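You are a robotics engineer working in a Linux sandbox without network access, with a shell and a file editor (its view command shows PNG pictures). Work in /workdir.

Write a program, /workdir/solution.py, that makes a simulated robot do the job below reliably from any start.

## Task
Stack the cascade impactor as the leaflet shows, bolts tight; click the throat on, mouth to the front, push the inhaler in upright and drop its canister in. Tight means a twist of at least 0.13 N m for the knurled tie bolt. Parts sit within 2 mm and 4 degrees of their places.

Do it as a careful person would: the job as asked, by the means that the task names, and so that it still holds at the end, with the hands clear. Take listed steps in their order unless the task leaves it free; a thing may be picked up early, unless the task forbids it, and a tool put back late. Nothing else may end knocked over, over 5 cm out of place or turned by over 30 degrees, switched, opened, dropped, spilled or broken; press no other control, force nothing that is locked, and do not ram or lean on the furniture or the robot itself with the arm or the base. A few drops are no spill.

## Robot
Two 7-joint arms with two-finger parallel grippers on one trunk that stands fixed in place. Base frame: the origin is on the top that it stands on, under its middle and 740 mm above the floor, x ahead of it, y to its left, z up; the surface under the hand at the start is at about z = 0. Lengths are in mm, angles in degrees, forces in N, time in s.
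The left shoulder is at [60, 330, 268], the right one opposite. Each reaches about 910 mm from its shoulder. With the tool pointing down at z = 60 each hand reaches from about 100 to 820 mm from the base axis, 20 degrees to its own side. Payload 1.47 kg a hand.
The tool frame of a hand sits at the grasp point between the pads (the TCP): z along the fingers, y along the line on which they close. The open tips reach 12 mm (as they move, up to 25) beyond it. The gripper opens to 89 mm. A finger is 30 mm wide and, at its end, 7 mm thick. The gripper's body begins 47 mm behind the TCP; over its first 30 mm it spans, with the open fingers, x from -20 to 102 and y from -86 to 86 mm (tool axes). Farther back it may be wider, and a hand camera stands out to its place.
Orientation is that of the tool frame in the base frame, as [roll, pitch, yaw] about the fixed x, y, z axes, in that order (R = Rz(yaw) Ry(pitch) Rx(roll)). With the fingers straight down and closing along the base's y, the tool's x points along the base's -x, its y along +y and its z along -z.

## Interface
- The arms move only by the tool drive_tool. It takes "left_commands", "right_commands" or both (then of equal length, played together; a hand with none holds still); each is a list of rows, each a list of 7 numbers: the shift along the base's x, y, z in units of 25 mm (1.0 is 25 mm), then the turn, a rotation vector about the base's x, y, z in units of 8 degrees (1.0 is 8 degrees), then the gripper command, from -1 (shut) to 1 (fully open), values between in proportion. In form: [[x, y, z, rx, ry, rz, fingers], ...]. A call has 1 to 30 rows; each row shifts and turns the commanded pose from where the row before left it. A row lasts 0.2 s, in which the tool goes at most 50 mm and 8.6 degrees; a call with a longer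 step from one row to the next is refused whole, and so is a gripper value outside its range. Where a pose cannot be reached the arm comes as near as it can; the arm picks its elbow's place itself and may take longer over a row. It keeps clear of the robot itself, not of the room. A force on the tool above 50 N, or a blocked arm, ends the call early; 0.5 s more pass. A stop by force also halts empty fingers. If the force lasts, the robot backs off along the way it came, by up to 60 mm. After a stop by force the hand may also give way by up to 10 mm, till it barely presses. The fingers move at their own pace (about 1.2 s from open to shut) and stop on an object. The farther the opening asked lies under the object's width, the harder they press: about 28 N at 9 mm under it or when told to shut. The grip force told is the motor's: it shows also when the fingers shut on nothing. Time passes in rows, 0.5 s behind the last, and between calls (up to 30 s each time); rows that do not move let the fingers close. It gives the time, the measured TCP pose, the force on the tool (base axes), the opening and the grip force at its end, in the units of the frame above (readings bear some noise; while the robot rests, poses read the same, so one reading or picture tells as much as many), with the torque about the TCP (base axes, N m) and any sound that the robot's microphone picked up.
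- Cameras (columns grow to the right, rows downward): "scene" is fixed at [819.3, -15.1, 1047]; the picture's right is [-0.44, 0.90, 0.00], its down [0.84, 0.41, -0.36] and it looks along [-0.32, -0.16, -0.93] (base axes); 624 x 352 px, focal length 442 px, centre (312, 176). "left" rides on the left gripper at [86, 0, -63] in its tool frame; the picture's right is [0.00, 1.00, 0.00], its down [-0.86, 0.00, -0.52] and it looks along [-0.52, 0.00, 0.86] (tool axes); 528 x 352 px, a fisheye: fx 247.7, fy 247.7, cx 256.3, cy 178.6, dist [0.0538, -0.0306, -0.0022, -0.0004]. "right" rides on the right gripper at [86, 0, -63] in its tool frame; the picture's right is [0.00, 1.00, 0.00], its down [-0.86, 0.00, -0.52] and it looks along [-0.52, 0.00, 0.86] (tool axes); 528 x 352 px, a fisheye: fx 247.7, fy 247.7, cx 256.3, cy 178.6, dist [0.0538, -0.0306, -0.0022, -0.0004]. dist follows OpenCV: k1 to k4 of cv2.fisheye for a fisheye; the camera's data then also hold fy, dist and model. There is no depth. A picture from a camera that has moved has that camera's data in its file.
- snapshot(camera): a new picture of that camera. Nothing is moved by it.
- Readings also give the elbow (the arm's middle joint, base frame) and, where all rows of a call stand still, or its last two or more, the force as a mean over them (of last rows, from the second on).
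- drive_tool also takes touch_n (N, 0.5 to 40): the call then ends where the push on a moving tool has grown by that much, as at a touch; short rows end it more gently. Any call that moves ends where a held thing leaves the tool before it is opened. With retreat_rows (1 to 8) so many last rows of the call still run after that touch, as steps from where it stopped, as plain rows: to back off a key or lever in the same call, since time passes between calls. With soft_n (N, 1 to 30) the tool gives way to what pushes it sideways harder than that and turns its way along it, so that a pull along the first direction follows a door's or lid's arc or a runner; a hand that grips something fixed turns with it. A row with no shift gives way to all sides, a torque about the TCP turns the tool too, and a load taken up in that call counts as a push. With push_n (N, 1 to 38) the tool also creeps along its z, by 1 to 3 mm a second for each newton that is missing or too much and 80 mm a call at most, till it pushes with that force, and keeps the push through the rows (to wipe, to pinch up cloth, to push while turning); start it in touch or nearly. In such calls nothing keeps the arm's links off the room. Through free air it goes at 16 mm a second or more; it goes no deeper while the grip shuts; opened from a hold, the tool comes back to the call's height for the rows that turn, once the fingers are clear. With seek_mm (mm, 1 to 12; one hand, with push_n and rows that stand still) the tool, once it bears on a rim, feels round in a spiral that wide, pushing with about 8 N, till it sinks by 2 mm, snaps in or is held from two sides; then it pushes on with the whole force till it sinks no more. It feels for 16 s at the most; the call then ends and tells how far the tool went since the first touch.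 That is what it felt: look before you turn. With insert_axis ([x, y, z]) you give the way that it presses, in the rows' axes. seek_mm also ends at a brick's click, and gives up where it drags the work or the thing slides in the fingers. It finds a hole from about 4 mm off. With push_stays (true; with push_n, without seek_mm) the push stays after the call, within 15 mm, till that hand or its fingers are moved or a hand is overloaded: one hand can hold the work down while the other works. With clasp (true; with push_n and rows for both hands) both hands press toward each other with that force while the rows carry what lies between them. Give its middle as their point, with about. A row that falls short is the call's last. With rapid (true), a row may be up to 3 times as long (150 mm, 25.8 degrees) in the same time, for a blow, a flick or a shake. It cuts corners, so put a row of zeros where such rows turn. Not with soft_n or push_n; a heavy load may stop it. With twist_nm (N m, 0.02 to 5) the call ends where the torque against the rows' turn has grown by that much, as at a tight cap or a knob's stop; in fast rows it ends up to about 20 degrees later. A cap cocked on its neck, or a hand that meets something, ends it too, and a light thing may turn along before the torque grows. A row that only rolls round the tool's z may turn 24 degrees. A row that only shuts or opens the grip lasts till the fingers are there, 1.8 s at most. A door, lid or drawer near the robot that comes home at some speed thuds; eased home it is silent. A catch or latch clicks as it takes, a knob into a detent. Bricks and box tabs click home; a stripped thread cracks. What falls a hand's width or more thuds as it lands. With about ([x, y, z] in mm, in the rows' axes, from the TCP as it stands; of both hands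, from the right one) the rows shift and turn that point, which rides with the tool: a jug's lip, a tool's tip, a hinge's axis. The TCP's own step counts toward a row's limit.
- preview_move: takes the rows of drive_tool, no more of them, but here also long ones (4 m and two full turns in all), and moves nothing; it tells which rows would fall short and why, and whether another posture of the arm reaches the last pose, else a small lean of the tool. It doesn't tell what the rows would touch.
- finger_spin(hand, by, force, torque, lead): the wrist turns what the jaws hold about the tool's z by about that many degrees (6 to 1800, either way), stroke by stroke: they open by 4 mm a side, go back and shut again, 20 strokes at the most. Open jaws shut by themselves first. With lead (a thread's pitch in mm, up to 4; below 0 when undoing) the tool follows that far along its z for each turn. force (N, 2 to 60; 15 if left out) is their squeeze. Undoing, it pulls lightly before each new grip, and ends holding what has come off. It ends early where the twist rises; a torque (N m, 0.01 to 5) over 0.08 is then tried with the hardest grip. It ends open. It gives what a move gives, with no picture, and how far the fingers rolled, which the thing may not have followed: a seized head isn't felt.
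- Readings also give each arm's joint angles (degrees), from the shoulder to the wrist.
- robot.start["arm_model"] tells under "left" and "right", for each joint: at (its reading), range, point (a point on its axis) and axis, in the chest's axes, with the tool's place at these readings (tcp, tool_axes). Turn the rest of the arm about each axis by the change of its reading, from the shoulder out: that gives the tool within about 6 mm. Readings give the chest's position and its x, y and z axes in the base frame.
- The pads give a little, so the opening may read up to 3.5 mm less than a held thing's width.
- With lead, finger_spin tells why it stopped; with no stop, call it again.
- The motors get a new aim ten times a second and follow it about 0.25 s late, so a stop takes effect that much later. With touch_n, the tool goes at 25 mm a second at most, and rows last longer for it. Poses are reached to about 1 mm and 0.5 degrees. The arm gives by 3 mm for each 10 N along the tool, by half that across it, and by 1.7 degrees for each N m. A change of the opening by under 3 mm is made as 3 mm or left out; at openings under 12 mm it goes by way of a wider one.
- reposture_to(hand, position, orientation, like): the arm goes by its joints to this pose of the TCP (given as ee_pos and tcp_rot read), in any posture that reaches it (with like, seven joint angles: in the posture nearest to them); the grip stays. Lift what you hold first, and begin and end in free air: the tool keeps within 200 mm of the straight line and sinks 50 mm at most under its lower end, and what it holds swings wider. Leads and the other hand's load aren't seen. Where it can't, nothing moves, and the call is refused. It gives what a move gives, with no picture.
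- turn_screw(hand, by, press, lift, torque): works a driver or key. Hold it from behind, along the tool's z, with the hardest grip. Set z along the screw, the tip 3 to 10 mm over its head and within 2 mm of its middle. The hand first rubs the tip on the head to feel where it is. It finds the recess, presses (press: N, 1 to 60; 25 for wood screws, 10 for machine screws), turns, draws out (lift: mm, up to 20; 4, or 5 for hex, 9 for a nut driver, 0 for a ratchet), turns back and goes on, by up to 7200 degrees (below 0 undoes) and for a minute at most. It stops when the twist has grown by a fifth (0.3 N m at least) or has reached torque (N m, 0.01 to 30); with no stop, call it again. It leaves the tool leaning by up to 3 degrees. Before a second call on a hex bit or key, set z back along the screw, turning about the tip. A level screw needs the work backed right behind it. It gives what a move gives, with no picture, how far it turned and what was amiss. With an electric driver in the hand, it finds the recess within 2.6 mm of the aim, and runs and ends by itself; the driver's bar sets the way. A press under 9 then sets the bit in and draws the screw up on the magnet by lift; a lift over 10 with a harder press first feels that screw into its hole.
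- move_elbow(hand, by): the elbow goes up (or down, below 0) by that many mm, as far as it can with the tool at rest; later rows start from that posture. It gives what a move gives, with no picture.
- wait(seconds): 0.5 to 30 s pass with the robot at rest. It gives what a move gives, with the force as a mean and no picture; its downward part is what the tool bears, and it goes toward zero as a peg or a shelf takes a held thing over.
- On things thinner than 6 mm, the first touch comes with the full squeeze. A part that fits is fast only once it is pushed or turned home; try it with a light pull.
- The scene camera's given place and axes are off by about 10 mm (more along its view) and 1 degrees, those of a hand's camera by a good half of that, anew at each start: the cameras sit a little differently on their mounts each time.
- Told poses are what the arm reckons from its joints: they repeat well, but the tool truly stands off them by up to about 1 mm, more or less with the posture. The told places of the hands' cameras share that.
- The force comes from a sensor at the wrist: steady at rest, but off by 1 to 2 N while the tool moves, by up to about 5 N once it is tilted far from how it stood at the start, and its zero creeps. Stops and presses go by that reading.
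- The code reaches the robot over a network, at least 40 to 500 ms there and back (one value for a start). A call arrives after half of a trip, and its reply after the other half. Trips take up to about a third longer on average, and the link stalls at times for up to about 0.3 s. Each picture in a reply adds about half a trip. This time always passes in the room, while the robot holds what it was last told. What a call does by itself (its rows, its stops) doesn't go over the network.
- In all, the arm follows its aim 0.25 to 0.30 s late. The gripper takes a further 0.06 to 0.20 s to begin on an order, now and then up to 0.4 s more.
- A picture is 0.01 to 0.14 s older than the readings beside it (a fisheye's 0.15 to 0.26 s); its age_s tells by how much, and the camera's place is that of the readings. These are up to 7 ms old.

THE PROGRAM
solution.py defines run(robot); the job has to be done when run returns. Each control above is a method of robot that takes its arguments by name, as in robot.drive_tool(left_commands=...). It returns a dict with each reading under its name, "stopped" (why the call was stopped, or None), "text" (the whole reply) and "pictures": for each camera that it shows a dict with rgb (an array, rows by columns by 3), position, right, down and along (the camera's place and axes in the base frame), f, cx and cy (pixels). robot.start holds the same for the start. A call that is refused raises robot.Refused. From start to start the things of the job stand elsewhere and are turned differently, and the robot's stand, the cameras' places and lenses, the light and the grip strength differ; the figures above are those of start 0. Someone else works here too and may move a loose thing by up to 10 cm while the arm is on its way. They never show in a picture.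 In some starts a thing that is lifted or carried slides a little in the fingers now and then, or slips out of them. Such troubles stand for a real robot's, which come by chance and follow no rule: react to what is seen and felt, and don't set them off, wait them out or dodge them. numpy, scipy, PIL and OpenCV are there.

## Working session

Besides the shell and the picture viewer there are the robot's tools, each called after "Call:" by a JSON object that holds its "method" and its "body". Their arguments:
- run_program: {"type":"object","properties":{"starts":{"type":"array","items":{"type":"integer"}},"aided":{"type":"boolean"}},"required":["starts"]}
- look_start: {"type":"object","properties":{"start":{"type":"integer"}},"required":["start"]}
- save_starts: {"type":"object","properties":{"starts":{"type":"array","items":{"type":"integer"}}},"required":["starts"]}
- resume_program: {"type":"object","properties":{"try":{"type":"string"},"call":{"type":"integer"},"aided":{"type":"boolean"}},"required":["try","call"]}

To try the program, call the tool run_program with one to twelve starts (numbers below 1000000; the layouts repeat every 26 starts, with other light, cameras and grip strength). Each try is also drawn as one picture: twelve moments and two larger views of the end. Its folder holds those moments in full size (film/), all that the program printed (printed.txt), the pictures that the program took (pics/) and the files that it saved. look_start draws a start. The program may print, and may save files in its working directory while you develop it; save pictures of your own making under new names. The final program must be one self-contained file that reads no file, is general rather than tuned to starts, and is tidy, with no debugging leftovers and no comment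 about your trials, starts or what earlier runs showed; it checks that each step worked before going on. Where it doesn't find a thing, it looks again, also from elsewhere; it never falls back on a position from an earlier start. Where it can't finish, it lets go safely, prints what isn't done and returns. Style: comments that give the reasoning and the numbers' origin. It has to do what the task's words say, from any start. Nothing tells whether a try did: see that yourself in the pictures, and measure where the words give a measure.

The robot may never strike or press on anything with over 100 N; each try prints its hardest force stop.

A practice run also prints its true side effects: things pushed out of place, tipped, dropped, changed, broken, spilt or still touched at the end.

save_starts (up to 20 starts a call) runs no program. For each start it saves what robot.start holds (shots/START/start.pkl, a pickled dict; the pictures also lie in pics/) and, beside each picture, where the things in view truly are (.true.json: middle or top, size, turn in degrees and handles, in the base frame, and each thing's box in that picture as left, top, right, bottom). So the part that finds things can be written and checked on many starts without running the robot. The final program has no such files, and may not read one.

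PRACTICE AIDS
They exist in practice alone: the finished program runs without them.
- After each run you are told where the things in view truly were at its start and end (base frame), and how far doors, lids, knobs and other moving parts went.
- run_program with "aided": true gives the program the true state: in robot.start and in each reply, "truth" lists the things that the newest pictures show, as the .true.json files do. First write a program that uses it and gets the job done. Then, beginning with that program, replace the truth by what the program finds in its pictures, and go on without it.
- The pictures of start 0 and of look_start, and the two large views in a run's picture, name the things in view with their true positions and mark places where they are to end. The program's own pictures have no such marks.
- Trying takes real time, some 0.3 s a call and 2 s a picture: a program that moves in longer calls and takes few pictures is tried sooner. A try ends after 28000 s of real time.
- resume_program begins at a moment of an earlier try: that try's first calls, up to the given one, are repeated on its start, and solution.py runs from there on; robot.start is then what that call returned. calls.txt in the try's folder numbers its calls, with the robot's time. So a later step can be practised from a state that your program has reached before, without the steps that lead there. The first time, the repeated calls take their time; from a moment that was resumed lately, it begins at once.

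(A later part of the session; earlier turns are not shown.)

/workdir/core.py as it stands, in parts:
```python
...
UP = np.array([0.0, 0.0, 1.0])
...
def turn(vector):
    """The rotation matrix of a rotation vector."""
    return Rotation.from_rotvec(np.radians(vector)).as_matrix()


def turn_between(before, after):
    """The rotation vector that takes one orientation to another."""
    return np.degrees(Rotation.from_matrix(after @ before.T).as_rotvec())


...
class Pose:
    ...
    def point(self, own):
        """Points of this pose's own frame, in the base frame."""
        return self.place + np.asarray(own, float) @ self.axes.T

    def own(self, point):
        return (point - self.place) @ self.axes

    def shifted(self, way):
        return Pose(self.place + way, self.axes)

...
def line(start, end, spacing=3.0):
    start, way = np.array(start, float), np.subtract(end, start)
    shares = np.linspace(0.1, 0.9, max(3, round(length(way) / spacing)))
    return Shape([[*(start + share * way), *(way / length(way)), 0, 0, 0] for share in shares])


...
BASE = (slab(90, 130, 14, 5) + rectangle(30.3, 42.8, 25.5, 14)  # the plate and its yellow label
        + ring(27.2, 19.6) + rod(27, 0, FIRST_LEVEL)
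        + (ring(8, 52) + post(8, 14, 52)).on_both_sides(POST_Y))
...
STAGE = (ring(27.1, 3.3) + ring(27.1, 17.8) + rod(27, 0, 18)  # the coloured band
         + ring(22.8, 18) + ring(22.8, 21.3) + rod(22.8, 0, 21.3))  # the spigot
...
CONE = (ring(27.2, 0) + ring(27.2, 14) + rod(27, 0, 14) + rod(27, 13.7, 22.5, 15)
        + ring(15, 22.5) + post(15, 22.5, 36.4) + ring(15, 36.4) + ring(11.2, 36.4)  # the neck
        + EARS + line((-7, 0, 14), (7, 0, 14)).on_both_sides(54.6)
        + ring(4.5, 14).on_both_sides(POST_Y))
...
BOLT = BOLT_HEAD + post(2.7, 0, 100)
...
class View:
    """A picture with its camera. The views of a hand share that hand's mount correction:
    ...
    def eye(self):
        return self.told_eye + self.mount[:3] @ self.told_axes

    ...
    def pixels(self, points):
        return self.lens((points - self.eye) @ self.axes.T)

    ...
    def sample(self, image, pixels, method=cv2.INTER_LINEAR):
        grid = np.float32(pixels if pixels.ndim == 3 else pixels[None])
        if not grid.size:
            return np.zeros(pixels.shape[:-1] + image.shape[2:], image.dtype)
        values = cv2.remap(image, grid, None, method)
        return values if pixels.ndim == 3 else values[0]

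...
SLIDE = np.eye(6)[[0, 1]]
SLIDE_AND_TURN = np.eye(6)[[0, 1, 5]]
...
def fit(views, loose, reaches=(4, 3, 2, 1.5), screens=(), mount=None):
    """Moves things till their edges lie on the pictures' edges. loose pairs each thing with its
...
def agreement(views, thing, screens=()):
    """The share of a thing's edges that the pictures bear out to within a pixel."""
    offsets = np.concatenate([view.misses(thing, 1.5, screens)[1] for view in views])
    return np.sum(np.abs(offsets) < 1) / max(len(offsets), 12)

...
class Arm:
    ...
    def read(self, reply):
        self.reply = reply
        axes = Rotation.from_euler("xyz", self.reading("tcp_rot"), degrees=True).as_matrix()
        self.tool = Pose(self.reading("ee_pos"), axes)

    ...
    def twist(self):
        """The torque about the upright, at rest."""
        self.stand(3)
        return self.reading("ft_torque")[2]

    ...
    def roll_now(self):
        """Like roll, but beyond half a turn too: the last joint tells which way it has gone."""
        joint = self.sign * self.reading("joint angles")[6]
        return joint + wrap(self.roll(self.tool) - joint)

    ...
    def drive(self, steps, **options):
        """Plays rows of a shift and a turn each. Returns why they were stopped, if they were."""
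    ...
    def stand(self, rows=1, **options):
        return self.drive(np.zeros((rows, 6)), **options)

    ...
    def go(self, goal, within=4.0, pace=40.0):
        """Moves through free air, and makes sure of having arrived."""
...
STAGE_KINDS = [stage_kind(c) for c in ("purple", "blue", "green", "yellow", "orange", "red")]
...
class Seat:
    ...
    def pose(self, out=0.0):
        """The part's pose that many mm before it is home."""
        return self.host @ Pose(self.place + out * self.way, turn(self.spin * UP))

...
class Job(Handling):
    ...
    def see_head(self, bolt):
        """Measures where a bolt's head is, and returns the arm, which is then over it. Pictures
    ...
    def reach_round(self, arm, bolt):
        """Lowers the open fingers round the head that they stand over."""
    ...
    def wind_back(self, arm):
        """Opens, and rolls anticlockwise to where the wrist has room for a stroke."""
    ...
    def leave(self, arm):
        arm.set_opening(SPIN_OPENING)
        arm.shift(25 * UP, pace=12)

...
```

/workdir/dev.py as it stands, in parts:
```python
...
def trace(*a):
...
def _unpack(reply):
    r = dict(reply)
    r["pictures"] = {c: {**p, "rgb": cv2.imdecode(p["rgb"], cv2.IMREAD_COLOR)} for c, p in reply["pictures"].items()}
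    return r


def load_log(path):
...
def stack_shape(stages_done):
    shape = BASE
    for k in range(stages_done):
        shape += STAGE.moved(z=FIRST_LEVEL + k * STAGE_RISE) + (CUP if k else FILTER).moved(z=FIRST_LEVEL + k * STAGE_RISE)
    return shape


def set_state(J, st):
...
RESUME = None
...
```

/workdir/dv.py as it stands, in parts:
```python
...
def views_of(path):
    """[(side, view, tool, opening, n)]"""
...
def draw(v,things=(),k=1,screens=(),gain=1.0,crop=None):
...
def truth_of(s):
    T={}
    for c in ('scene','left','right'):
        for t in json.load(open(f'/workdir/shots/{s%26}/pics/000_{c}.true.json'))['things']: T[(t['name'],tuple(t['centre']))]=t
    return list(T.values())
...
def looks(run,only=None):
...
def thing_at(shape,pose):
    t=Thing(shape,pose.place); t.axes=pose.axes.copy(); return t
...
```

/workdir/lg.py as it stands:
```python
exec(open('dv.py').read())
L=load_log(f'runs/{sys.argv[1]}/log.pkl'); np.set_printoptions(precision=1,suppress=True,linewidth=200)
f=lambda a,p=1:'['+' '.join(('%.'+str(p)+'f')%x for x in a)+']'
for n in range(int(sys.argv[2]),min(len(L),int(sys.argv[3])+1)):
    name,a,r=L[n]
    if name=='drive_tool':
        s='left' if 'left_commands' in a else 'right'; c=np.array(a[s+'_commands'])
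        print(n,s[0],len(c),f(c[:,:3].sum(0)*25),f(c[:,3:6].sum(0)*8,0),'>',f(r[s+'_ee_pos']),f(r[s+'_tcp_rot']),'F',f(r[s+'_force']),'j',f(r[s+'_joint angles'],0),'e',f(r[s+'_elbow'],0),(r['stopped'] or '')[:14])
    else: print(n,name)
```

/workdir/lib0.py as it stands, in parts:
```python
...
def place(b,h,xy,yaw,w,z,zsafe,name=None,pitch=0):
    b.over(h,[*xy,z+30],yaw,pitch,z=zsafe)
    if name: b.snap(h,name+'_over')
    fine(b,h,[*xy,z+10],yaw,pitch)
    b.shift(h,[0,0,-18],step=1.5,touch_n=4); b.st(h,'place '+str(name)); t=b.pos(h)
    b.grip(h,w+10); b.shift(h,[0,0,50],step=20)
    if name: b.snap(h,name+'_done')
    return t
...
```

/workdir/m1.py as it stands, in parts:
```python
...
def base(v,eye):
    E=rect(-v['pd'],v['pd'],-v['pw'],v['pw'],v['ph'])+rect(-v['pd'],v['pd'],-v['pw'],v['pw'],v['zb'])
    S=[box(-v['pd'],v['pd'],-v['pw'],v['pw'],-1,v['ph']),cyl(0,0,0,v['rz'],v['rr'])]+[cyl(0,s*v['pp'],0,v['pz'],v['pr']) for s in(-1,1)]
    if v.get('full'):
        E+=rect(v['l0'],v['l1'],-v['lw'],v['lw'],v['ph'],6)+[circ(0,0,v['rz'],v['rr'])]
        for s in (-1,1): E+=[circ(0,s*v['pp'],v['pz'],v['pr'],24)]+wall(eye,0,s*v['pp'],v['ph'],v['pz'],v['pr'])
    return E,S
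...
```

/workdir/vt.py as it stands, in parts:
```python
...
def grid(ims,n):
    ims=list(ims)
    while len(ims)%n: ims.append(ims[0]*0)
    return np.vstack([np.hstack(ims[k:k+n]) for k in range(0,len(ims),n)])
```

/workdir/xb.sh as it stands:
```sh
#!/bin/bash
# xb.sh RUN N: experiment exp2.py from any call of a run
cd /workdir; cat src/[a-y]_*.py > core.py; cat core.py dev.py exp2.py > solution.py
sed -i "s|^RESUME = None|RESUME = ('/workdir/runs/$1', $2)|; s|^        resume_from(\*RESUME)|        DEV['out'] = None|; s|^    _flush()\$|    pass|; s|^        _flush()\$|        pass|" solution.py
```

```bash
cd /workdir && python3 lg.py 031_start101 583 590 | cut -c1-200; cat > exp2.py <<'E'
def _run(robot):
    J=Job(robot); set_state(J,[s for s in load_log(RESUME[0]+'/states.pkl') if 'tighten' in s[2]][0][3])
    L=load_log(RESUME[0]+'/log.pkl')[:RESUME[1]+1]
    for a in J.arms:
        a.read([e[2] for e in L if a.side+'_ee_pos' in e[2]][-1])
    def truth(arm,bolt,full=False):
        r=robot.snapshot(camera=arm.side); T=r.get('truth'); T=T['things'] if isinstance(T,dict) else T
        B=[t for t in T if 'bolt' in t['name'] or 'cone' in t['name']]
        if full: trace(str(B)[:1500])
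        return ' '.join('%s z%s y%s'%(t['name'][-4:],t['centre'],t['yaw']) for t in B)
    for k,bolt in enumerate(J.bolts+J.bolts):
        arm=J.see_head(bolt); trace(truth(arm,bolt,k==0))
        J.reach_round(arm,bolt)
        for stroke in range(4 if k==0 else 1):
            J.wind_back(arm)
            zero=np.mean([arm.twist() for _ in range(3)]); trace('start',arm.tool.yaw,truth(arm,bolt))
            arm.asked=0; arm.stand(3,soft_n=2)
            while arm.roll_now()>-115:
                tw=[]
                for _ in range(3):
                    arm.drive([[0,0,0,0,0,-5]]*3); tw.append(arm.twist()-zero)
                trace(np.array(tw),arm.tool.yaw,arm.opening,truth(arm,bolt))
        J.leave(arm)
E
./xb.sh 031_start101 585
```

```text
583 r 3 [0.0 0.0 0.0] [0 0 0] > [549.4 -127.2 180.7] [-180.0 0.3 -97.2] F [-0.2 -0.5 0.1] j [25 14 -3 108 1 58 119] e [170 -281 540] 
584 r 1 [0.0 0.0 0.0] [0 0 0] > [549.4 -127.2 180.6] [-180.0 0.3 -97.2] F [-0.1 -0.4 0.0] j [25 14 -3 108 1 58 119] e [170 -281 540] 
585 r 3 [0.0 0.0 25.0] [0 0 0] > [549.7 -126.8 205.8] [-180.0 0.3 -97.2] F [-0.2 -0.5 -0.2] j [25 12 -3 105 1 62 119] e [164 -284 543] 
586 r 3 [0.2 87.3 0.5] [-0 0 6] > [549.8 -39.0 206.7] [-180.0 -0.3 -90.8] F [-0.2 -0.4 -0.2] j [30 20 0 94 -0 66 122] e [190 -253 525] 
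587 snapshot
588 r 22 [0.5 -0.7 -0.2] [-0 0 180] > [550.2 -39.5 206.7] [179.7 0.1 89.0] F [0.0 -0.5 -0.2] j [10 22 24 94 -10 66 -52] e [206 -281 523] 
589 snapshot
590 r 1 [-0.3 0.1 -7.5] [0 0 0] > [549.4 -39.0 198.9] [179.7 0.1 88.9] F [-0.1 -0.4 0.0] j [11 22 24 96 -10 65 -52] e [207 -281 522] 
```

Call:
{"method": "resume_program", "body": {"try": "031_start101", "call": 585, "aided": true}}

```text
start 101: the program ran to its end; ended at 1317 s after 387 calls; force stops 0; side effects: none; picture: runs/032_start101/film.png
truly, at the start (base frame, mm): impactor base middle [537.0, -85.0, 26.0], turned 87.0 degrees; black filter cassette middle [601.0, 193.0, 14.0], turned 95.0 degrees; purple impactor stage middle [446.0, -426.0, 19.0], turned 90.0 degrees; collection cup middle [607.0, 125.0, 14.0], turned 95.0 degrees; blue impactor stage middle [533.0, -426.0, 19.0], turned 90.0 degrees; collection cup middle [614.0, 58.0, 14.0], turned 95.0 degrees; green impactor stage middle [446.0, -340.0, 19.0], turned 90.0 degrees; collection cup middle [620.0, -255.0, 14.0], turned 90.0 degrees; yellow impactor stage middle [533.0, -254.0, 19.0], turned 90.0 degrees; collection cup middle [620.0, -340.0, 14.0], turned 90.0 degrees; orange impactor stage middle [446.0, -254.0, 19.0], turned 90.0 degrees; collection cup middle [620.0, -425.0, 14.0], turned 90.0 degrees; red impactor stage middle [533.0, -340.0, 19.0], turned 90.0 degrees; inlet cone middle [438.0, 78.0, 26.0], turned 95.0 degrees; test inhaler middle [536.0, 64.0, 36.0], turned 95.0 degrees; test canister middle [531.0, 161.0, 36.0], turned 95.0 degrees
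truly, at the end (base frame, mm): impactor base middle [538.0, -84.0, 26.0], turned 89.0 degrees; black filter cassette middle [550.0, -85.0, 26.0], turned 49.0 degrees; purple impactor stage middle [550.0, -84.0, 31.0], turned 164.0 degrees; collection cup middle [549.0, -83.0, 115.0], turned 78.0 degrees; blue impactor stage middle [550.0, -83.0, 49.0], turned 164.0 degrees; collection cup middle [549.0, -83.0, 97.0], turned 79.0 degrees; green impactor stage middle [550.0, -83.0, 67.0], turned 119.0 degrees; collection cup middle [550.0, -83.0, 79.0], turned 105.0 degrees; yellow impactor stage middle [549.0, -83.0, 85.0], turned 104.0 degrees; collection cup middle [550.0, -83.0, 61.0], turned 120.0 degrees; orange impactor stage middle [549.0, -83.0, 103.0], turned 104.0 degrees; collection cup middle [550.0, -83.0, 44.0], turned 164.0 degrees; red impactor stage middle [549.0, -83.0, 121.0], turned 118.0 degrees; inlet cone middle [548.0, -84.0, 145.0], turned 89.0 degrees; test inhaler middle [536.0, 64.0, 36.0], turned 95.0 degrees; test canister middle [531.0, 161.0, 36.0], turned 95.0 degrees
calls 972 real 893 cpu 7
```

```bash
cd /workdir; grep -v "stack\|head \[" runs/032_start101/trace.txt | head -2 | cut -c1-900;  grep -v "stack\|head \[" runs/032_start101/trace.txt | tail -n +3 | cut -c1-190 | head -12
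```

```text
[590 872] [{'name': 'inlet cone', 'centre': [549.0, -84.0, 145.0], 'size': [108.0, 54.0, 36.0], 'yaw': 89.0, 'tilt': 0, 'foot_top_z': [127.0, 164.0]}]
[590 872] cone z[549.0, -84.0, 145.0] y89.0
[600 883] start -14.40 cone z[549.0, -84.0, 145.0] y89.0
[608 893] [0.09 0.11 0.1 ] -59.10 21.90 cone z[549.0, -84.0, 145.0] y89.0
[615 900] [0.13 0.1  0.12] -104.00 21.90 cone z[549.0, -84.0, 145.0] y89.0
[622 908] [0.11 0.11 0.12] -148.90 21.60 cone z[549.0, -84.0, 145.0] y89.0
[629 916] [0.11 0.11 0.1 ] -194.30 21.60 cone z[549.0, -84.0, 145.0] y89.0
[636 924] [0.12 0.12 0.09] -239.10 21.90 cone z[549.0, -84.0, 145.0] y89.0
[643 931] [0.1  0.11 0.11] 75.80 21.90 cone z[549.0, -84.0, 145.0] y89.0
[649 941] start -14.50 cone z[549.0, -84.0, 145.0] y89.0
[657 950] [0.12 0.09 0.09] -59.40 21.90 cone z[549.0, -84.0, 145.0] y89.0
[664 958] [0.13 0.05 0.14] -104.20 21.90 cone z[549.0, -84.0, 145.0] y89.0
[671 966] [0.11 0.13 0.11] -149.40 21.90 cone z[549.0, -84.0, 145.0] y89.0
[678 973] [0.11 0.11 0.13] -194.20 21.60 cone z[549.0, -84.0, 145.0] y89.0
```

```bash
cd /workdir && grep -v "stack\|head \[" runs/032_start101/trace.txt | tail -n +15 | sed 's/cone z.*//' | cut -c1-60 | paste - - - | head -14; python3 - <<'E'
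exec(open('/workdir/dv.py').read())
st,V=views_of('runs/032_start101/log.pkl'); V={v.n:v for v in V}
ims=[draw(V[n],(),3,gain=2.2,crop=(V[n].tool.point([0,0,25]),300,300)) for n in (600,608,615,622,629,636,643,649)]
cv2.imwrite('v/a.png',vt.grid(ims,4))
E
```

```text
[685 981] [0.07 0.15 0.11] -239.20 21.60 	[692 989] [0.05 0.12 0.13] 75.80 21.60 	[698 998] start -14.50 
[706 1007] [0.06 0.11 0.1 ] -59.40 21.60 	[713 1015] [0.12 0.13 0.11] -104.40 21.60 	[720 1022] [0.1  0.14 0.1 ] -149.50 21.60 
[727 1030] [0.11 0.11 0.08] -194.10 21.90 	[734 1038] [0.1  0.1  0.07] -239.40 21.90 	[741 1046] [0.12 0.12 0.09] 75.40 21.90 
[747 1054] start -14.40 	[755 1063] [0.12 0.09 0.13] -59.10 21.90 	[762 1071] [0.15 0.04 0.11] -104.30 21.90 
[769 1079] [0.12 0.12 0.11] -148.90 21.90 	[776 1086] [0.12 0.09 0.12] -194.10 21.90 	[783 1094] [0.09 0.1  0.15] -238.90 21.60 
[790 1103] [0.12 0.17 0.28] 76.30 21.60 	[797 1114] 	[807 1125] start -22.50 
[815 1134] [0.21 0.02 0.24] -67.20 21.90 	[822 1142] [0.2  0.04 0.15] -112.00 21.90 	[829 1150] [0.12 0.05 0.19] -157.20 21.90 
[836 1158] [0.19 0.05 0.22] -202.20 21.90 	[843 1165] [0.2 0.  0.2] -247.10 21.90 	[850 1173] [0.21 0.05 0.13] 67.70 21.90 
[857 1182] 	[867 1194] start -14.60 	[875 1203] [0.09 0.15 0.21] -59.20 21.60 
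[882 1211] [0.05 0.22 0.22] -104.00 21.60 	[889 1218] [0.04 0.21 0.23] -148.90 21.60 	[896 1226] [0.12 0.19 0.23] -193.90 21.60 
[903 1235] [0.09 0.17 0.17] -239.10 21.60 	[910 1243] [0.08 0.2  0.25] 76.20 21.60 	[917 1254] 
[927 1266] start -22.40 	[935 1275] [0.19 0.08 0.15] -66.90 21.90 	[942 1283] [0.18 0.08 0.15] -112.10 21.90 
[949 1291] [0.2  0.1  0.21] -157.30 21.90 	[956 1299] [0.2  0.06 0.2 ] -201.80 21.90 	[963 1306] [0.14 0.03 0.16] -247.10 21.90 
[970 1314] [0.2  0.06 0.19] 68.00 21.90 		
```

View /workdir/v/a.png

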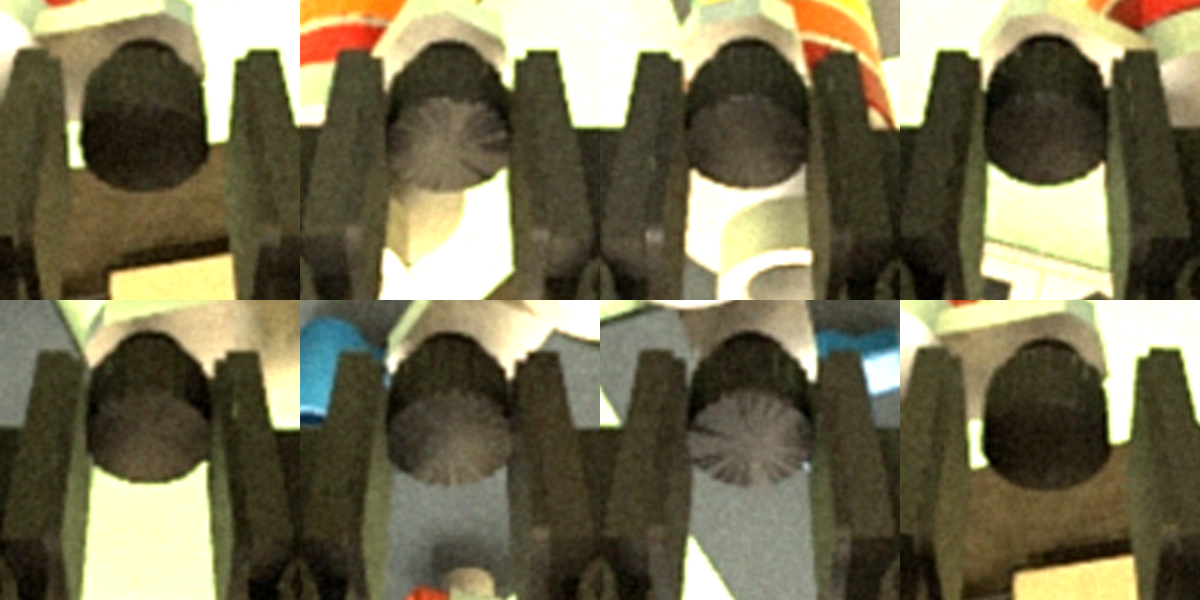

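```bash
cd /workdir && cat > t23.py <<'E'
exec(open('dv.py').read())
for r in sys.argv[1:]:
    L=looks(r); V=[v for v in L.values() if 'tighten' in v.step]
    for W in (V[:2]+V[4:6],V[-4:]):
        if not W: continue
        st=W[-1].stack; base=thing_at(BASE,st); S=[thing_at(STAGE,st.shifted((20+18*k)*UP)) for k in range(6)]
        cone=thing_at(CONE,W[-1].pose['cone']); B=[thing_at(BOLT,p) for n,p,l in W[-1].parts if n=='bolt']
        T=[base]+S+[cone]
        fit(W,[(base,SLIDE_AND_TURN)]+[(s,SLIDE) for s in S]+[(cone,np.eye(6))],(4,3,2,1.5,1.5),screens=T+B)
        print(r,' '.join(str(base.own(t.place)[:2].round(1)) for t in T[1:]),'cone z %.1f'%cone.place[2],turn_between(base.axes,cone.axes).round(1),np.array([agreement(W,t,T+B) for t in T]).round(1))
E
python3 t23.py 031_start101 031_start103 025_start0
python3 - <<'E'
exec(open('/workdir/dv.py').read())
L=load_log('runs/032_start101/log.pkl')
for a,b in ((601,643),(868,910)):
    print([L[n][2]['right_opening'] for n in range(a,b) if L[n][0]=='drive_tool' and abs(L[n][1]['right_commands'][0][5])<1e-6])
E
```

```text
031_start101 [1. 0.] [0.9 1.1] [0.4 1. ] [ 0.6 -0.9] [0.3 0.5] [-0.3  0.9] [-0.2  0.6] cone z 127.6 [ 0.9 -0.5  0.2] [0.9 0.9 0.9 0.9 0.8 0.7 0.7 0.6]
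031_start101 [ 1.1 -0.3] [1.  0.6] [0.5 1. ] [ 0.2 -1.2] [-0.6  0.2] [-0.3 -0.3] [-0.9 -0. ] cone z 127.0 [-0.1  0.2 -0.3] [0.9 0.9 0.9 0.9 0.8 0.8 0.7 0.7]
031_start103 [0.6 0.1] [1.8 0.1] [ 2.1 -0.8] [1.7 0.7] [ 0.8 -0.1] [0. 0.] [0.6 0.7] cone z 127.5 [ 0.9 -0.   0.3] [0.9 0.9 1.  0.9 0.8 0.8 0.8 0.7]
031_start103 [0.8 0.5] [1.5 0. ] [ 2. -1.] [1.  0.5] [0.7 0.2] [-0.1  0.7] [-0.9 -0.7] cone z 127.2 [-2.1 -0.4 -0.3] [0.9 0.9 0.9 0.9 0.8 0.8 0.8 0.7]
025_start0 [ 0.4 -1.1] [-0.4 -0.1] [ 0.1 -0.5] [0.2 1. ] [-0.  -0.3] [-0.2 -0.6] [-0.2 -0.7] cone z 127.4 [ 0.2  0.2 -0.1] [0.9 0.9 0.9 1.  0.9 0.9 0.9 0.9]
025_start0 [ 0.6 -0.4] [0.6 0.6] [-0.2  0.1] [-0.5  1. ] [-0.4 -0.1] [-0.6 -0.7] [-0.6 -0.8] cone z 126.9 [-0.2  0.1 -0.2] [0.9 0.9 0.8 0.9 0.9 0.9 0.9 0.9]
[21.9, 21.6, 21.6, 21.9, 21.6, 21.9, 21.9, 21.6, 21.9, 21.6, 21.9, 21.9, 21.6, 21.9, 21.6, 21.9, 21.9, 21.6, 21.9]
[21.6, 21.6, 21.9, 21.6, 21.6, 21.9, 21.6, 21.6, 21.9, 21.6, 21.6, 21.9, 21.6, 21.6, 21.9, 21.6, 21.6, 21.9, 21.6]
```

```bash
cd /workdir && cat > t24.py <<'E'
exec(open('dv.py').read())
for r in sys.argv[1:]:
    L=looks(r); V=[v for v in L.values() if 'tighten' in v.step]; W=V[:2]+V[4:6]
    st=W[-1].stack; base=thing_at(BASE,st); S=[thing_at(STAGE,st.shifted((20+18*k)*UP)) for k in range(6)]
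    cone=thing_at(CONE,W[-1].pose['cone']); B=[thing_at(BOLT,p) for n,p,l in W[-1].parts if n=='bolt']; T=[base]+S+[cone]
    fit(W,[(base,SLIDE_AND_TURN)]+[(s,SLIDE) for s in S]+[(cone,np.eye(6))],(4,3,2,1.5,1.5),screens=T+B)
    fin=[s.place-base.place for s in S]; print(r,base.place[:2])
    for k,kind in enumerate(STAGE_KINDS):
        V=[v for v in L.values() if v.step=='stack the '+kind.name]
        if not V: continue
        h,s=V[-2],V[-1]; out=[]
        for v in (h,s):
            b=thing_at(BASE,v.stack); p=thing_at(STAGE,v.pose[kind.name]); scr=[thing_at(stack_shape(k),v.stack),p]
            fit([v],[(b,SLIDE_AND_TURN)],(4,3,2,1.5),screens=scr); out.append((b,p))
        (bh,ph),(bs,ps)=out
        print(k,'base',bh.place[:2].round(1),bs.place[:2].round(1),'aim-base',(h.stack.place-bh.place)[:2].round(1),'seen',(ps.place-bs.place)[:2].round(1),'final',fin[k][:2].round(1),'yaw %.0f'%h.tool.yaw)
E
python3 t24.py 031_start101 031_start103 025_start0
```

```text
031_start101 [549.85 -83.34]
0 base [548.1 -84.3] [547.6 -84.4] aim-base [ 0. -0.] seen [ 0.4 -0.2] final [1. 0.] yaw -123
1 base [547.9 -84.1] [548.2 -84.7] aim-base [ 0.1 -0.1] seen [0.8 0.8] final [0.9 1.1] yaw -123
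2 base [547.6 -83.9] [547.7 -83.9] aim-base [ 0.9 -0. ] seen [1.  0.5] final [0.4 1. ] yaw -153
3 base [547.7 -84. ] [547.9 -84.1] aim-base [ 0.7 -0.1] seen [1.  0.2] final [ 0.6 -0.9] yaw -153
4 base [548.4 -84. ] [547.9 -84.2] aim-base [ 0.4 -0.1] seen [1.7 0.3] final [0.3 0.5] yaw -153
5 base [547.9 -83.4] [547.9 -84. ] aim-base [-0.1  0.2] seen [0.2 1.6] final [-0.3  0.9] yaw -152
031_start103 [ 519.32 -112.55]
0 base [ 519.4 -110.1] [ 520.1 -111.2] aim-base [ 0. -0.] seen [0.3 0.6] final [0.6 0.3] yaw -102
1 base [ 519.5 -109.8] [ 519.7 -110.2] aim-base [ 0.2 -0.1] seen [ 0.9 -0.1] final [1.7 0.6] yaw -102
2 base [ 521.  -110.7] [ 521.  -110.8] aim-base [0.1 0. ] seen [ 1.4 -0. ] final [ 2.3 -0.1] yaw -147
3 base [ 521.  -110.7] [ 520.4 -110.9] aim-base [0.5 0.2] seen [2.2 0.5] final [1.4 1.1] yaw -147
4 base [ 520.5 -111. ] [ 520.1 -111.2] aim-base [0.8 0.1] seen [ 2.  -0.8] final [0.8 0.2] yaw -148
5 base [ 520.8 -111.2] [ 520.1 -111.7] aim-base [ 0.3 -0.2] seen [1.6 0.2] final [0. 0.] yaw -161
025_start0 [539.54 -99.97]
0 base [ 539.6 -100.6] [ 539.1 -101.7] aim-base [ 0. -0.] seen [0.4 0.8] final [ 0.1 -1.1] yaw -135
1 base [ 539.6 -100.5] [ 539.7 -100.8] aim-base [0.1 0.1] seen [-0.1  1.2] final [-0.5 -0. ] yaw -135
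2 base [ 539.7 -100.8] [ 539.3 -100.9] aim-base [0.1 0.1] seen [0.5 1.1] final [-0.  -0.5] yaw -151
3 base [ 539.5 -100.6] [ 539.3 -100.6] aim-base [0.1 0.4] seen [0.3 0.5] final [0.4 0.9] yaw -152
4 base [ 539.3 -100.6] [ 539.  -100.7] aim-base [-0.   0.2] seen [0.1 0.5] final [-0.1 -0.3] yaw -149
5 base [ 539.1 -100.6] [ 539.  -100.4] aim-base [0.1 0.3] seen [-0.1  0.4] final [-0.3 -0.5] yaw -149
```

```bash
cd /workdir && cat > t25.py <<'E'
exec(open('dv.py').read())
# apparent offset (tool axes) of the base in opposite views
for r in sys.argv[1:]:
    L=looks(r); V=[v for v in L.values() if 'tighten' in v.step]
    pairs=[V[i:i+2] for i in range(0,min(len(V),12),2)]
    out=[]
    for W in pairs:
        st=W[-1].stack; scr=[thing_at(stack_shape(6),st),thing_at(CONE,W[-1].pose['cone'])]+[thing_at(BOLT,p) for n,p,l in W[-1].parts if n=='bolt']
        row=[]
        for shape,pose in ((BASE,st),(CONE,W[-1].pose['cone'])):
            P=[]
            for v in W:
                b=thing_at(shape,pose); fit([v],[(b,SLIDE_AND_TURN)],(6,4,3,2,1.5),screens=scr); P.append(b.place)
            row+=list(((P[0]-P[1])/2@W[0].tool.axes)[:2])
        out.append(row)
    print(r,V[0].side,V[0].mount,'base xy, cone xy',np.mean(out,0),np.std(out,0))
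    # held parts: offset along the closing line
    print('   held y',np.array([v.tool.own(v.parts[v.held][1].place)[1] for v in L.values() if v.held is not None and v.side==V[0].side]).round(1))
E
python3 t25.py 031_start101 031_start103 025_start0
```

```text
031_start101 right [-0.13  4.37 -7.56 -0.03  0.06 -0.07] base xy, cone xy [ 0.11  0.01  0.27 -0.26] [0.3  0.31 0.39 0.32]
   held y [-0.4 -0.5 -0.3 -0.4 -0.5 -0.5 -0.5 -0.5 -0.5 -0.5 -0.4 -0.6 -0.6 -0.5 -0.6 -0.5 -0.5 -0.5 -0.6]
031_start103 right [-3.03  1.61 -9.33 -0.51 -0.24 -0.22] base xy, cone xy [ 0.23 -0.3   1.02  0.07] [0.13 0.06 0.12 0.03]
   held y [-0.5 -0.4 -0.5 -0.4 -0.4 -0.5 -0.6 -0.7 -0.5 -0.5 -0.4 -0.6 -0.5 -0.5 -0.3 -0.3 -0.9 -0.7 -0.4 -0.5 -0.5 -0.5]
025_start0 right [  5.2   -1.42 -10.51   0.19   0.41   0.4 ] base xy, cone xy [-0.44 -0.04  0.69  0.08] [0.55 0.05 0.19 0.09]
   held y [ 0.   0.   0.1  0.1  0.1  0.1  0.1  0.1  0.3  0.2  0.   0.1 -0.   0.   0.   0.   0.1  0.1]
```

```bash
cd /workdir && python3 - <<'E'
exec(open('/workdir/dv.py').read())
st=_unpack(load_log('runs/031_start101/log.pkl')[0][2])
m=st['arm_model']['left']
print({k:(v if k!='joints' else None) for k,v in m.items()})
for j in m['joints']: print(j)
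L=looks('031_start101')
V=[v for v in L.values() if v.step=='find the parts']
last=[v for v in L.values() if 'canister' in v.step]
print([v.n for v in V],[v.n for v in last])
sc=View(st['pictures']['scene']); a=draw(sc,(),1.3)
c=[v for v in L.values() if 'cone' in v.step][0]
b=[draw(V[0],(),4,gain=1.3,crop=([411,173,20],270,270)),draw(V[2],(),4,gain=1.3,crop=([411,173,20],270,270)),draw(last[0],(),2,gain=1.3,crop=([530,161,20],270,270))]
top=np.hstack([a,cv2.resize(draw(V[6]),(int(528*a.shape[0]/352),a.shape[0]))])
t=[v for v in L.values() if 'throat' in v.step][0]
b+=[draw(t,(),2,gain=1.3,crop=([411,173,20],270,270)),draw(last[0],(),3,gain=1.3,crop=([411,173,20],270,270))]
bot=np.hstack(b); bot=cv2.resize(bot,(top.shape[1],int(bot.shape[0]*top.shape[1]/bot.shape[1])))
cv2.imwrite('v/a.png',np.vstack([top,bot]))
for s in range(0,26,3):
    print([(t['centre'],t['size'],t['yaw']) for t in truth_of(s) if 'leaflet' in t['name']][:1],end=' ')
E
```

```text
{'at': [28.61, -1.2, 3.71, 94.55, 0.05, 86.67, -147.7], 'range': [[-175.0, 175.0], [-116.0, 118.0], [-175.0, 175.0], [-3.0, 181.0], [-175.0, 175.0], [-95.0, 178.0], [-175.0, 175.0]], 'point': [[60.0, 330.0, 0.0], [60.0, 330.0, 0.0], [54.6, 332.9, 293.0], [99.0, 304.9, 294.1], [391.7, 119.6, 351.4], [391.7, 119.6, 351.4], [455.9, 79.0, 254.4]], 'axis': [[0.0, 0.0, -1.0], [0.4788, 0.8779, 0.0], [0.0184, -0.01, -0.9998], [0.5346, 0.8451, 0.0014], [-0.8437, 0.5337, 0.0584], [0.5346, 0.8451, 0.0005], [0.0, -0.0006, 1.0]], 'slides': [False, False, False, False, False, False, False], 'tcp': [455.9, 79.1, 104.6], 'tool_axes': [[-1.0, 0.0002, 0.0], [0.0002, 1.0, 0.0006], [0.0, 0.0006, -1.0]]}Traceback (most recent call last):
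  File "<stdin>", line 5, in <module>
KeyError: 'joints'
```

View /workdir/v/a.png

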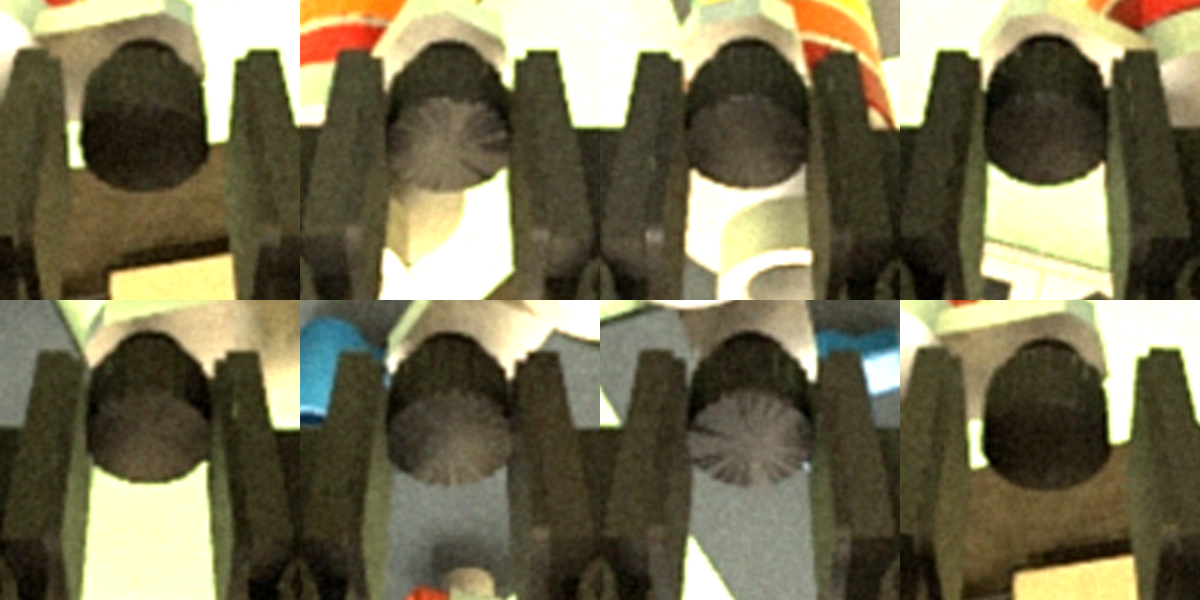

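```bash
cd /workdir && python3 - <<'E'
exec(open('/workdir/dv.py').read())
st=_unpack(load_log('runs/031_start101/log.pkl')[0][2])
L=looks('031_start101')
V=[v for v in L.values() if v.step=='find the parts']
last=[v for v in L.values() if 'canister' in v.step]
sc=View(st['pictures']['scene']); a=draw(sc,(),1.3)
b=[draw(V[0],(),4,gain=1.3,crop=([411,173,20],270,270)),draw(V[2],(),4,gain=1.3,crop=([411,173,20],270,270)),draw(last[0],(),2,gain=1.3,crop=([530,161,20],270,270))]
top=np.hstack([a,cv2.resize(draw(V[6]),(int(528*a.shape[0]/352),a.shape[0]))])
t=[v for v in L.values() if 'throat' in v.step][0]
b+=[draw(t,(),2,gain=1.3,crop=([411,173,20],270,270)),draw(last[0],(),3,gain=1.3,crop=([411,173,20],270,270))]
bot=np.hstack(b); bot=cv2.resize(bot,(top.shape[1],int(bot.shape[0]*top.shape[1]/bot.shape[1])))
cv2.imwrite('v/a.png',np.vstack([top,bot]))
for s in range(0,26,2):
    print([(t['centre'],t['size'],t['yaw']) for t in truth_of(s) if 'leaflet' in t['name']][:1],end=' ')
E
```

```text
[] [] [] [] [] [] [] [] [] [] [] [] [] 
```

View /workdir/v/a.png

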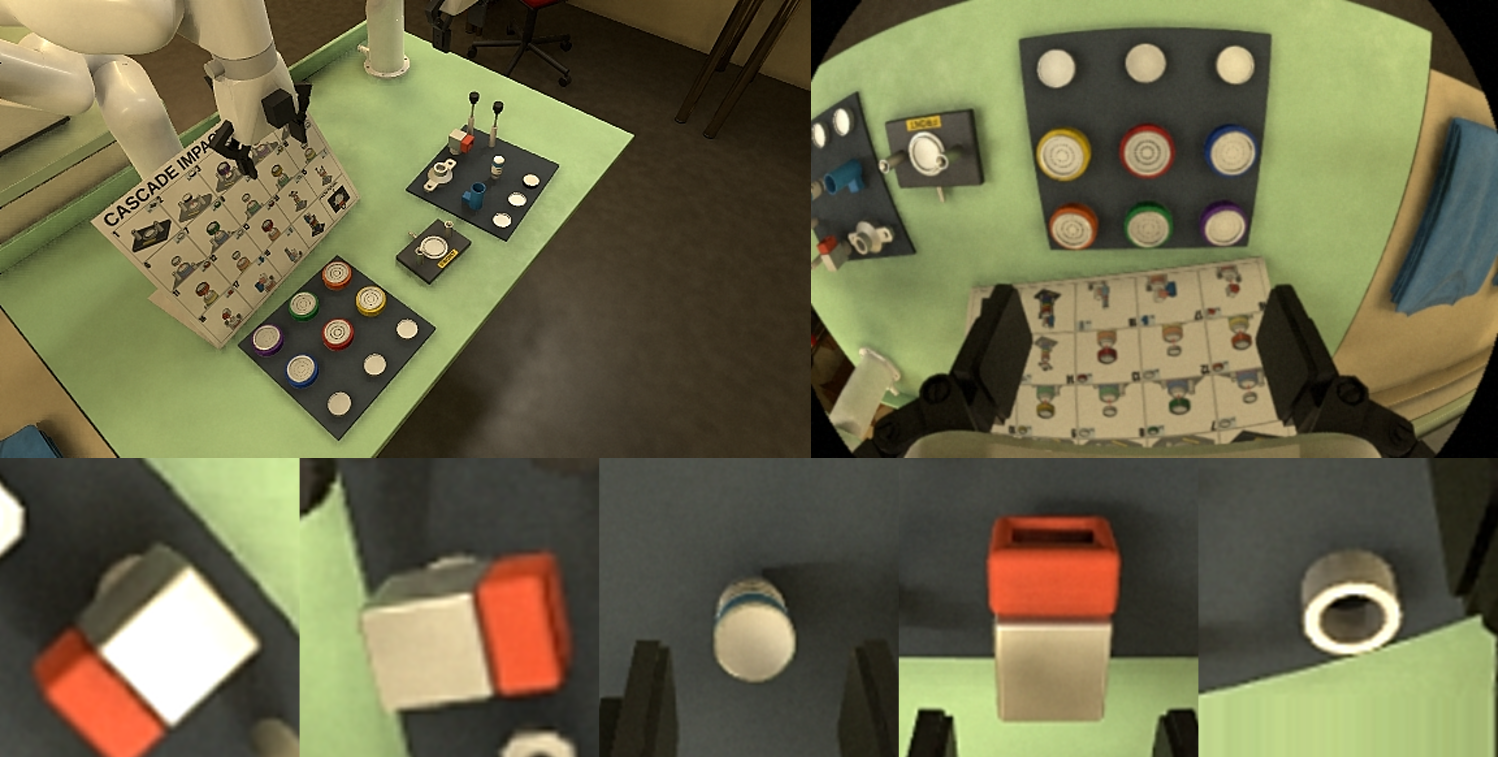

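```bash
cd /workdir && python3 - <<'E'
exec(open('/workdir/dv.py').read())
L=load_log('runs/032_start101/log.pkl')
seen={}
for n,a,r in L:
    for t in (r.get('truth') or []): seen.setdefault(t['name'],t)
for k,t in seen.items(): print(t)
L=looks('031_start101'); V=[v for v in L.values() if v.step=='find the parts' and v.side=='right'][:3]
st=_unpack(load_log('runs/031_start101/log.pkl')[0][2]); sc=View(st['pictures']['scene'])
# leaflet face unwrapped, for a guessed slope
P=Pose([267,-293,0],turn(7*UP)); ims=[]
for v in V[:3]+[sc]:
    u,w=np.meshgrid(np.arange(-260,260,1.5),np.arange(380,-40,-1.5))
    x0,sl=95,math.radians(55)
    pts=P.point(np.stack([x0-w*math.cos(sl),u,w*math.sin(sl)],-1).reshape(-1,3)).reshape(*u.shape,3)
    im=v.sample(v.rgb,v.pixels(pts))[:,:,::-1].astype('u1').copy()
    cv2.line(im,(173,0),(173,300),(255,0,255),1); cv2.line(im,(0,253),(400,253),(255,0,255),1); ims.append(im)
cv2.imwrite('v/a.png',np.hstack(ims))
E
```

```text
{'name': 'impactor base', 'centre': [539.0, -84.0, 26.0], 'size': [130.0, 112.0, 52.0], 'yaw': 89.0, 'tilt': 0, 'foot_top_z': [0.0, 52.0]}
{'name': 'black filter cassette', 'centre': [550.0, -84.0, 26.0], 'size': [36.0, 36.0, 12.0], 'yaw': 50.0, 'tilt': 0, 'foot_top_z': [20.0, 32.0]}
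{'name': 'purple impactor stage', 'centre': [550.0, -84.0, 31.0], 'size': [54.0, 54.0, 22.0], 'yaw': 164.0, 'tilt': 0, 'foot_top_z': [20.0, 42.0]}
{'name': 'collection cup', 'centre': [549.0, -83.0, 115.0], 'size': [36.0, 36.0, 12.0], 'yaw': 79.0, 'tilt': 0, 'foot_top_z': [110.0, 121.0]}
{'name': 'blue impactor stage', 'centre': [550.0, -83.0, 49.0], 'size': [54.0, 54.0, 22.0], 'yaw': 164.0, 'tilt': 0, 'foot_top_z': [38.0, 60.0]}
{'name': 'green impactor stage', 'centre': [550.0, -83.0, 67.0], 'size': [54.0, 54.0, 22.0], 'yaw': 120.0, 'tilt': 0, 'foot_top_z': [56.0, 78.0]}
{'name': 'yellow impactor stage', 'centre': [550.0, -83.0, 85.0], 'size': [54.0, 54.0, 22.0], 'yaw': 105.0, 'tilt': 0, 'foot_top_z': [74.0, 96.0]}
{'name': 'orange impactor stage', 'centre': [550.0, -83.0, 103.0], 'size': [54.0, 54.0, 22.0], 'yaw': 105.0, 'tilt': 0, 'foot_top_z': [91.0, 114.0]}
{'name': 'red impactor stage', 'centre': [550.0, -83.0, 121.0], 'size': [54.0, 54.0, 22.0], 'yaw': 119.0, 'tilt': 0, 'foot_top_z': [109.0, 132.0]}
{'name': 'inlet cone', 'centre': [549.0, -84.0, 145.0], 'size': [108.0, 54.0, 36.0], 'yaw': 89.0, 'tilt': 0, 'foot_top_z': [127.0, 164.0]}
{'name': 'test inhaler', 'centre': [536.0, 64.0, 36.0], 'size': [29.0, 45.0, 56.0], 'yaw': 95.0, 'tilt': 0, 'foot_top_z': [8.0, 64.0]}
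{'name': 'test canister', 'centre': [531.0, 161.0, 36.0], 'size': [23.0, 23.0, 55.0], 'yaw': 95.0, 'tilt': 0, 'foot_top_z': [8.0, 63.0]}
```

View /workdir/v/a.png

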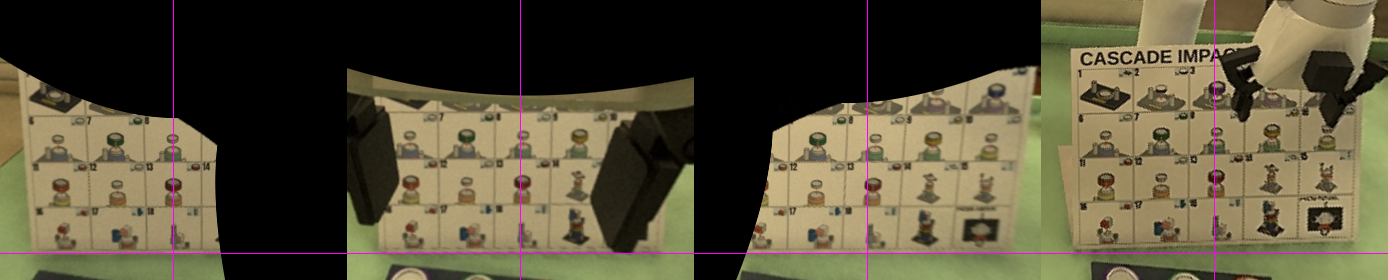

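```bash
cd /workdir && grep -h "plan" runs/031_start10[13]/trace.txt | grep -vE "stage|cup" | cut -c1-90; cat > exp2.py <<'E'
def _run(robot):
    J=Job(robot); set_state(J,[s for s in load_log(RESUME[0]+'/states.pkl') if 'tighten' in s[2]][0][3])
    L=load_log(RESUME[0]+'/log.pkl')[:RESUME[1]+1]
    for a in J.arms:
        a.read([e[2] for e in L if a.side+'_ee_pos' in e[2]][-1])
    bolt=J.bolts[0]; arm=J.see_head(bolt); back=arm.tool
    def truth():
        arm.go(back.shifted([-40,-220,90]))
        T=robot.snapshot(camera='scene').get('truth')
        trace('truth',' '.join('%s %s y%s t%s %s'%(t['name'][-4:],t['centre'],t['yaw'],t['tilt'],t['foot_top_z']) for t in T if 'bolt' in t['name'] or 'cone' in t['name']))
        arm.go(back)
    truth()
    for angle in (100,200,270,270,270,100):
        J.reach_round(arm,bolt); J.wind_back(arm)
        zero=np.mean([arm.twist() for _ in range(3)]); arm.asked=0; arm.stand(3,soft_n=2); start=arm.roll_now(); out=[]; tw=0
        for _ in range(12):
            left=angle-(start-arm.roll_now())
            if left<5: break
            s=arm.drive([[0,0,0,0,0,-5]]*min(30,round(left/5)),twist_nm=max(0.17-tw,0.04)); tw=arm.twist()-zero
            out.append('%.0f%s:%.2f'%(start-arm.roll_now(),'S' if s else '',tw))
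        trace('stroke',' '.join(out))
        J.leave(arm); truth()
E
./xb.sh 031_start101 585
```

```text
[27 50] plan filter left [  0. 165.   0.   0.] 315 79.20
[318 412] plan cone left [ 0.   90.    0.05  0.05] 0 150.00
[340 443] plan bolt left [ 12.   165.     4.     0.01] 315 179.40
[364 476] plan bolt left [  0.   165.     0.     0.79] 75 184.20
[844 1221] plan throat left [  0.   180.     0.01   0.02] 0 179.40
[870 1258] plan inhaler left [-12.     0.    10.26   5.95] 0 214.50
[890 1290] plan canister left [ 24.   165.    16.     0.23] 345 241.30
[25 51] plan filter left [  0. 165.   0.   0.] 315 79.20
[342 520] plan cone left [ 0.   90.    0.06  0.  ] 0 150.00
[366 559] plan bolt left [ 12. 165.   4.   0.] 300 179.40
[391 598] plan bolt left [  0.   165.     0.     1.74] 75 184.20
[1032 1712] plan throat left [  0.  180.    0.    0.1] 0 179.40
[1056 1754] plan inhaler left [-12.     0.     7.38   3.91] 0 214.50
[1078 1792] plan canister left [ 24.   165.    16.     0.23] 315 241.30
```

Call:
{"method": "resume_program", "body": {"try": "031_start101", "call": 585, "aided": true}}

```text
start 101: the program ran to its end; ended at 1158 s after 239 calls; force stops 0; side effects: none; picture: runs/033_start101/film.png
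truly, at the start (base frame, mm): impactor base middle [537.0, -85.0, 26.0], turned 87.0 degrees; black filter cassette middle [601.0, 193.0, 14.0], turned 95.0 degrees; purple impactor stage middle [446.0, -426.0, 19.0], turned 90.0 degrees; collection cup middle [607.0, 125.0, 14.0], turned 95.0 degrees; blue impactor stage middle [533.0, -426.0, 19.0], turned 90.0 degrees; collection cup middle [614.0, 58.0, 14.0], turned 95.0 degrees; green impactor stage middle [446.0, -340.0, 19.0], turned 90.0 degrees; collection cup middle [620.0, -255.0, 14.0], turned 90.0 degrees; yellow impactor stage middle [533.0, -254.0, 19.0], turned 90.0 degrees; collection cup middle [620.0, -340.0, 14.0], turned 90.0 degrees; orange impactor stage middle [446.0, -254.0, 19.0], turned 90.0 degrees; collection cup middle [620.0, -425.0, 14.0], turned 90.0 degrees; red impactor stage middle [533.0, -340.0, 19.0], turned 90.0 degrees; inlet cone middle [438.0, 78.0, 26.0], turned 95.0 degrees; test inhaler middle [536.0, 64.0, 36.0], turned 95.0 degrees; test canister middle [531.0, 161.0, 36.0], turned 95.0 degrees
truly, at the end (base frame, mm): impactor base middle [539.0, -84.0, 26.0], turned 89.0 degrees; purple impactor stage middle [550.0, -84.0, 31.0], turned 164.0 degrees; blue impactor stage middle [550.0, -83.0, 49.0], turned 164.0 degrees; green impactor stage middle [550.0, -83.0, 67.0], turned 120.0 degrees; yellow impactor stage middle [550.0, -83.0, 85.0], turned 105.0 degrees; orange impactor stage middle [550.0, -83.0, 103.0], turned 105.0 degrees; red impactor stage middle [550.0, -83.0, 121.0], turned 119.0 degrees; inlet cone middle [549.0, -84.0, 145.0], turned 89.0 degrees; test inhaler middle [536.0, 64.0, 36.0], turned 95.0 degrees; test canister middle [531.0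, 161.0, 36.0], turned 95.0 degrees; knurled tie bolt middle [550.0, -41.0, 103.0], turned -44.0 degrees; knurled tie bolt middle [549.0, -127.0, 103.0], turned 5.0 degrees; throat middle [423.0, 174.0, 36.0], turned 95.0 degrees; inlet board middle [510.0, 147.0, 33.0], turned 95.0 degrees; stage board middle [530.0, -340.0, 4.0], turned 90.0 degrees; impactor leaflet middle [267.0, -293.0, 133.0], turned 97.0 degrees
calls 824 real 439 cpu 2
```

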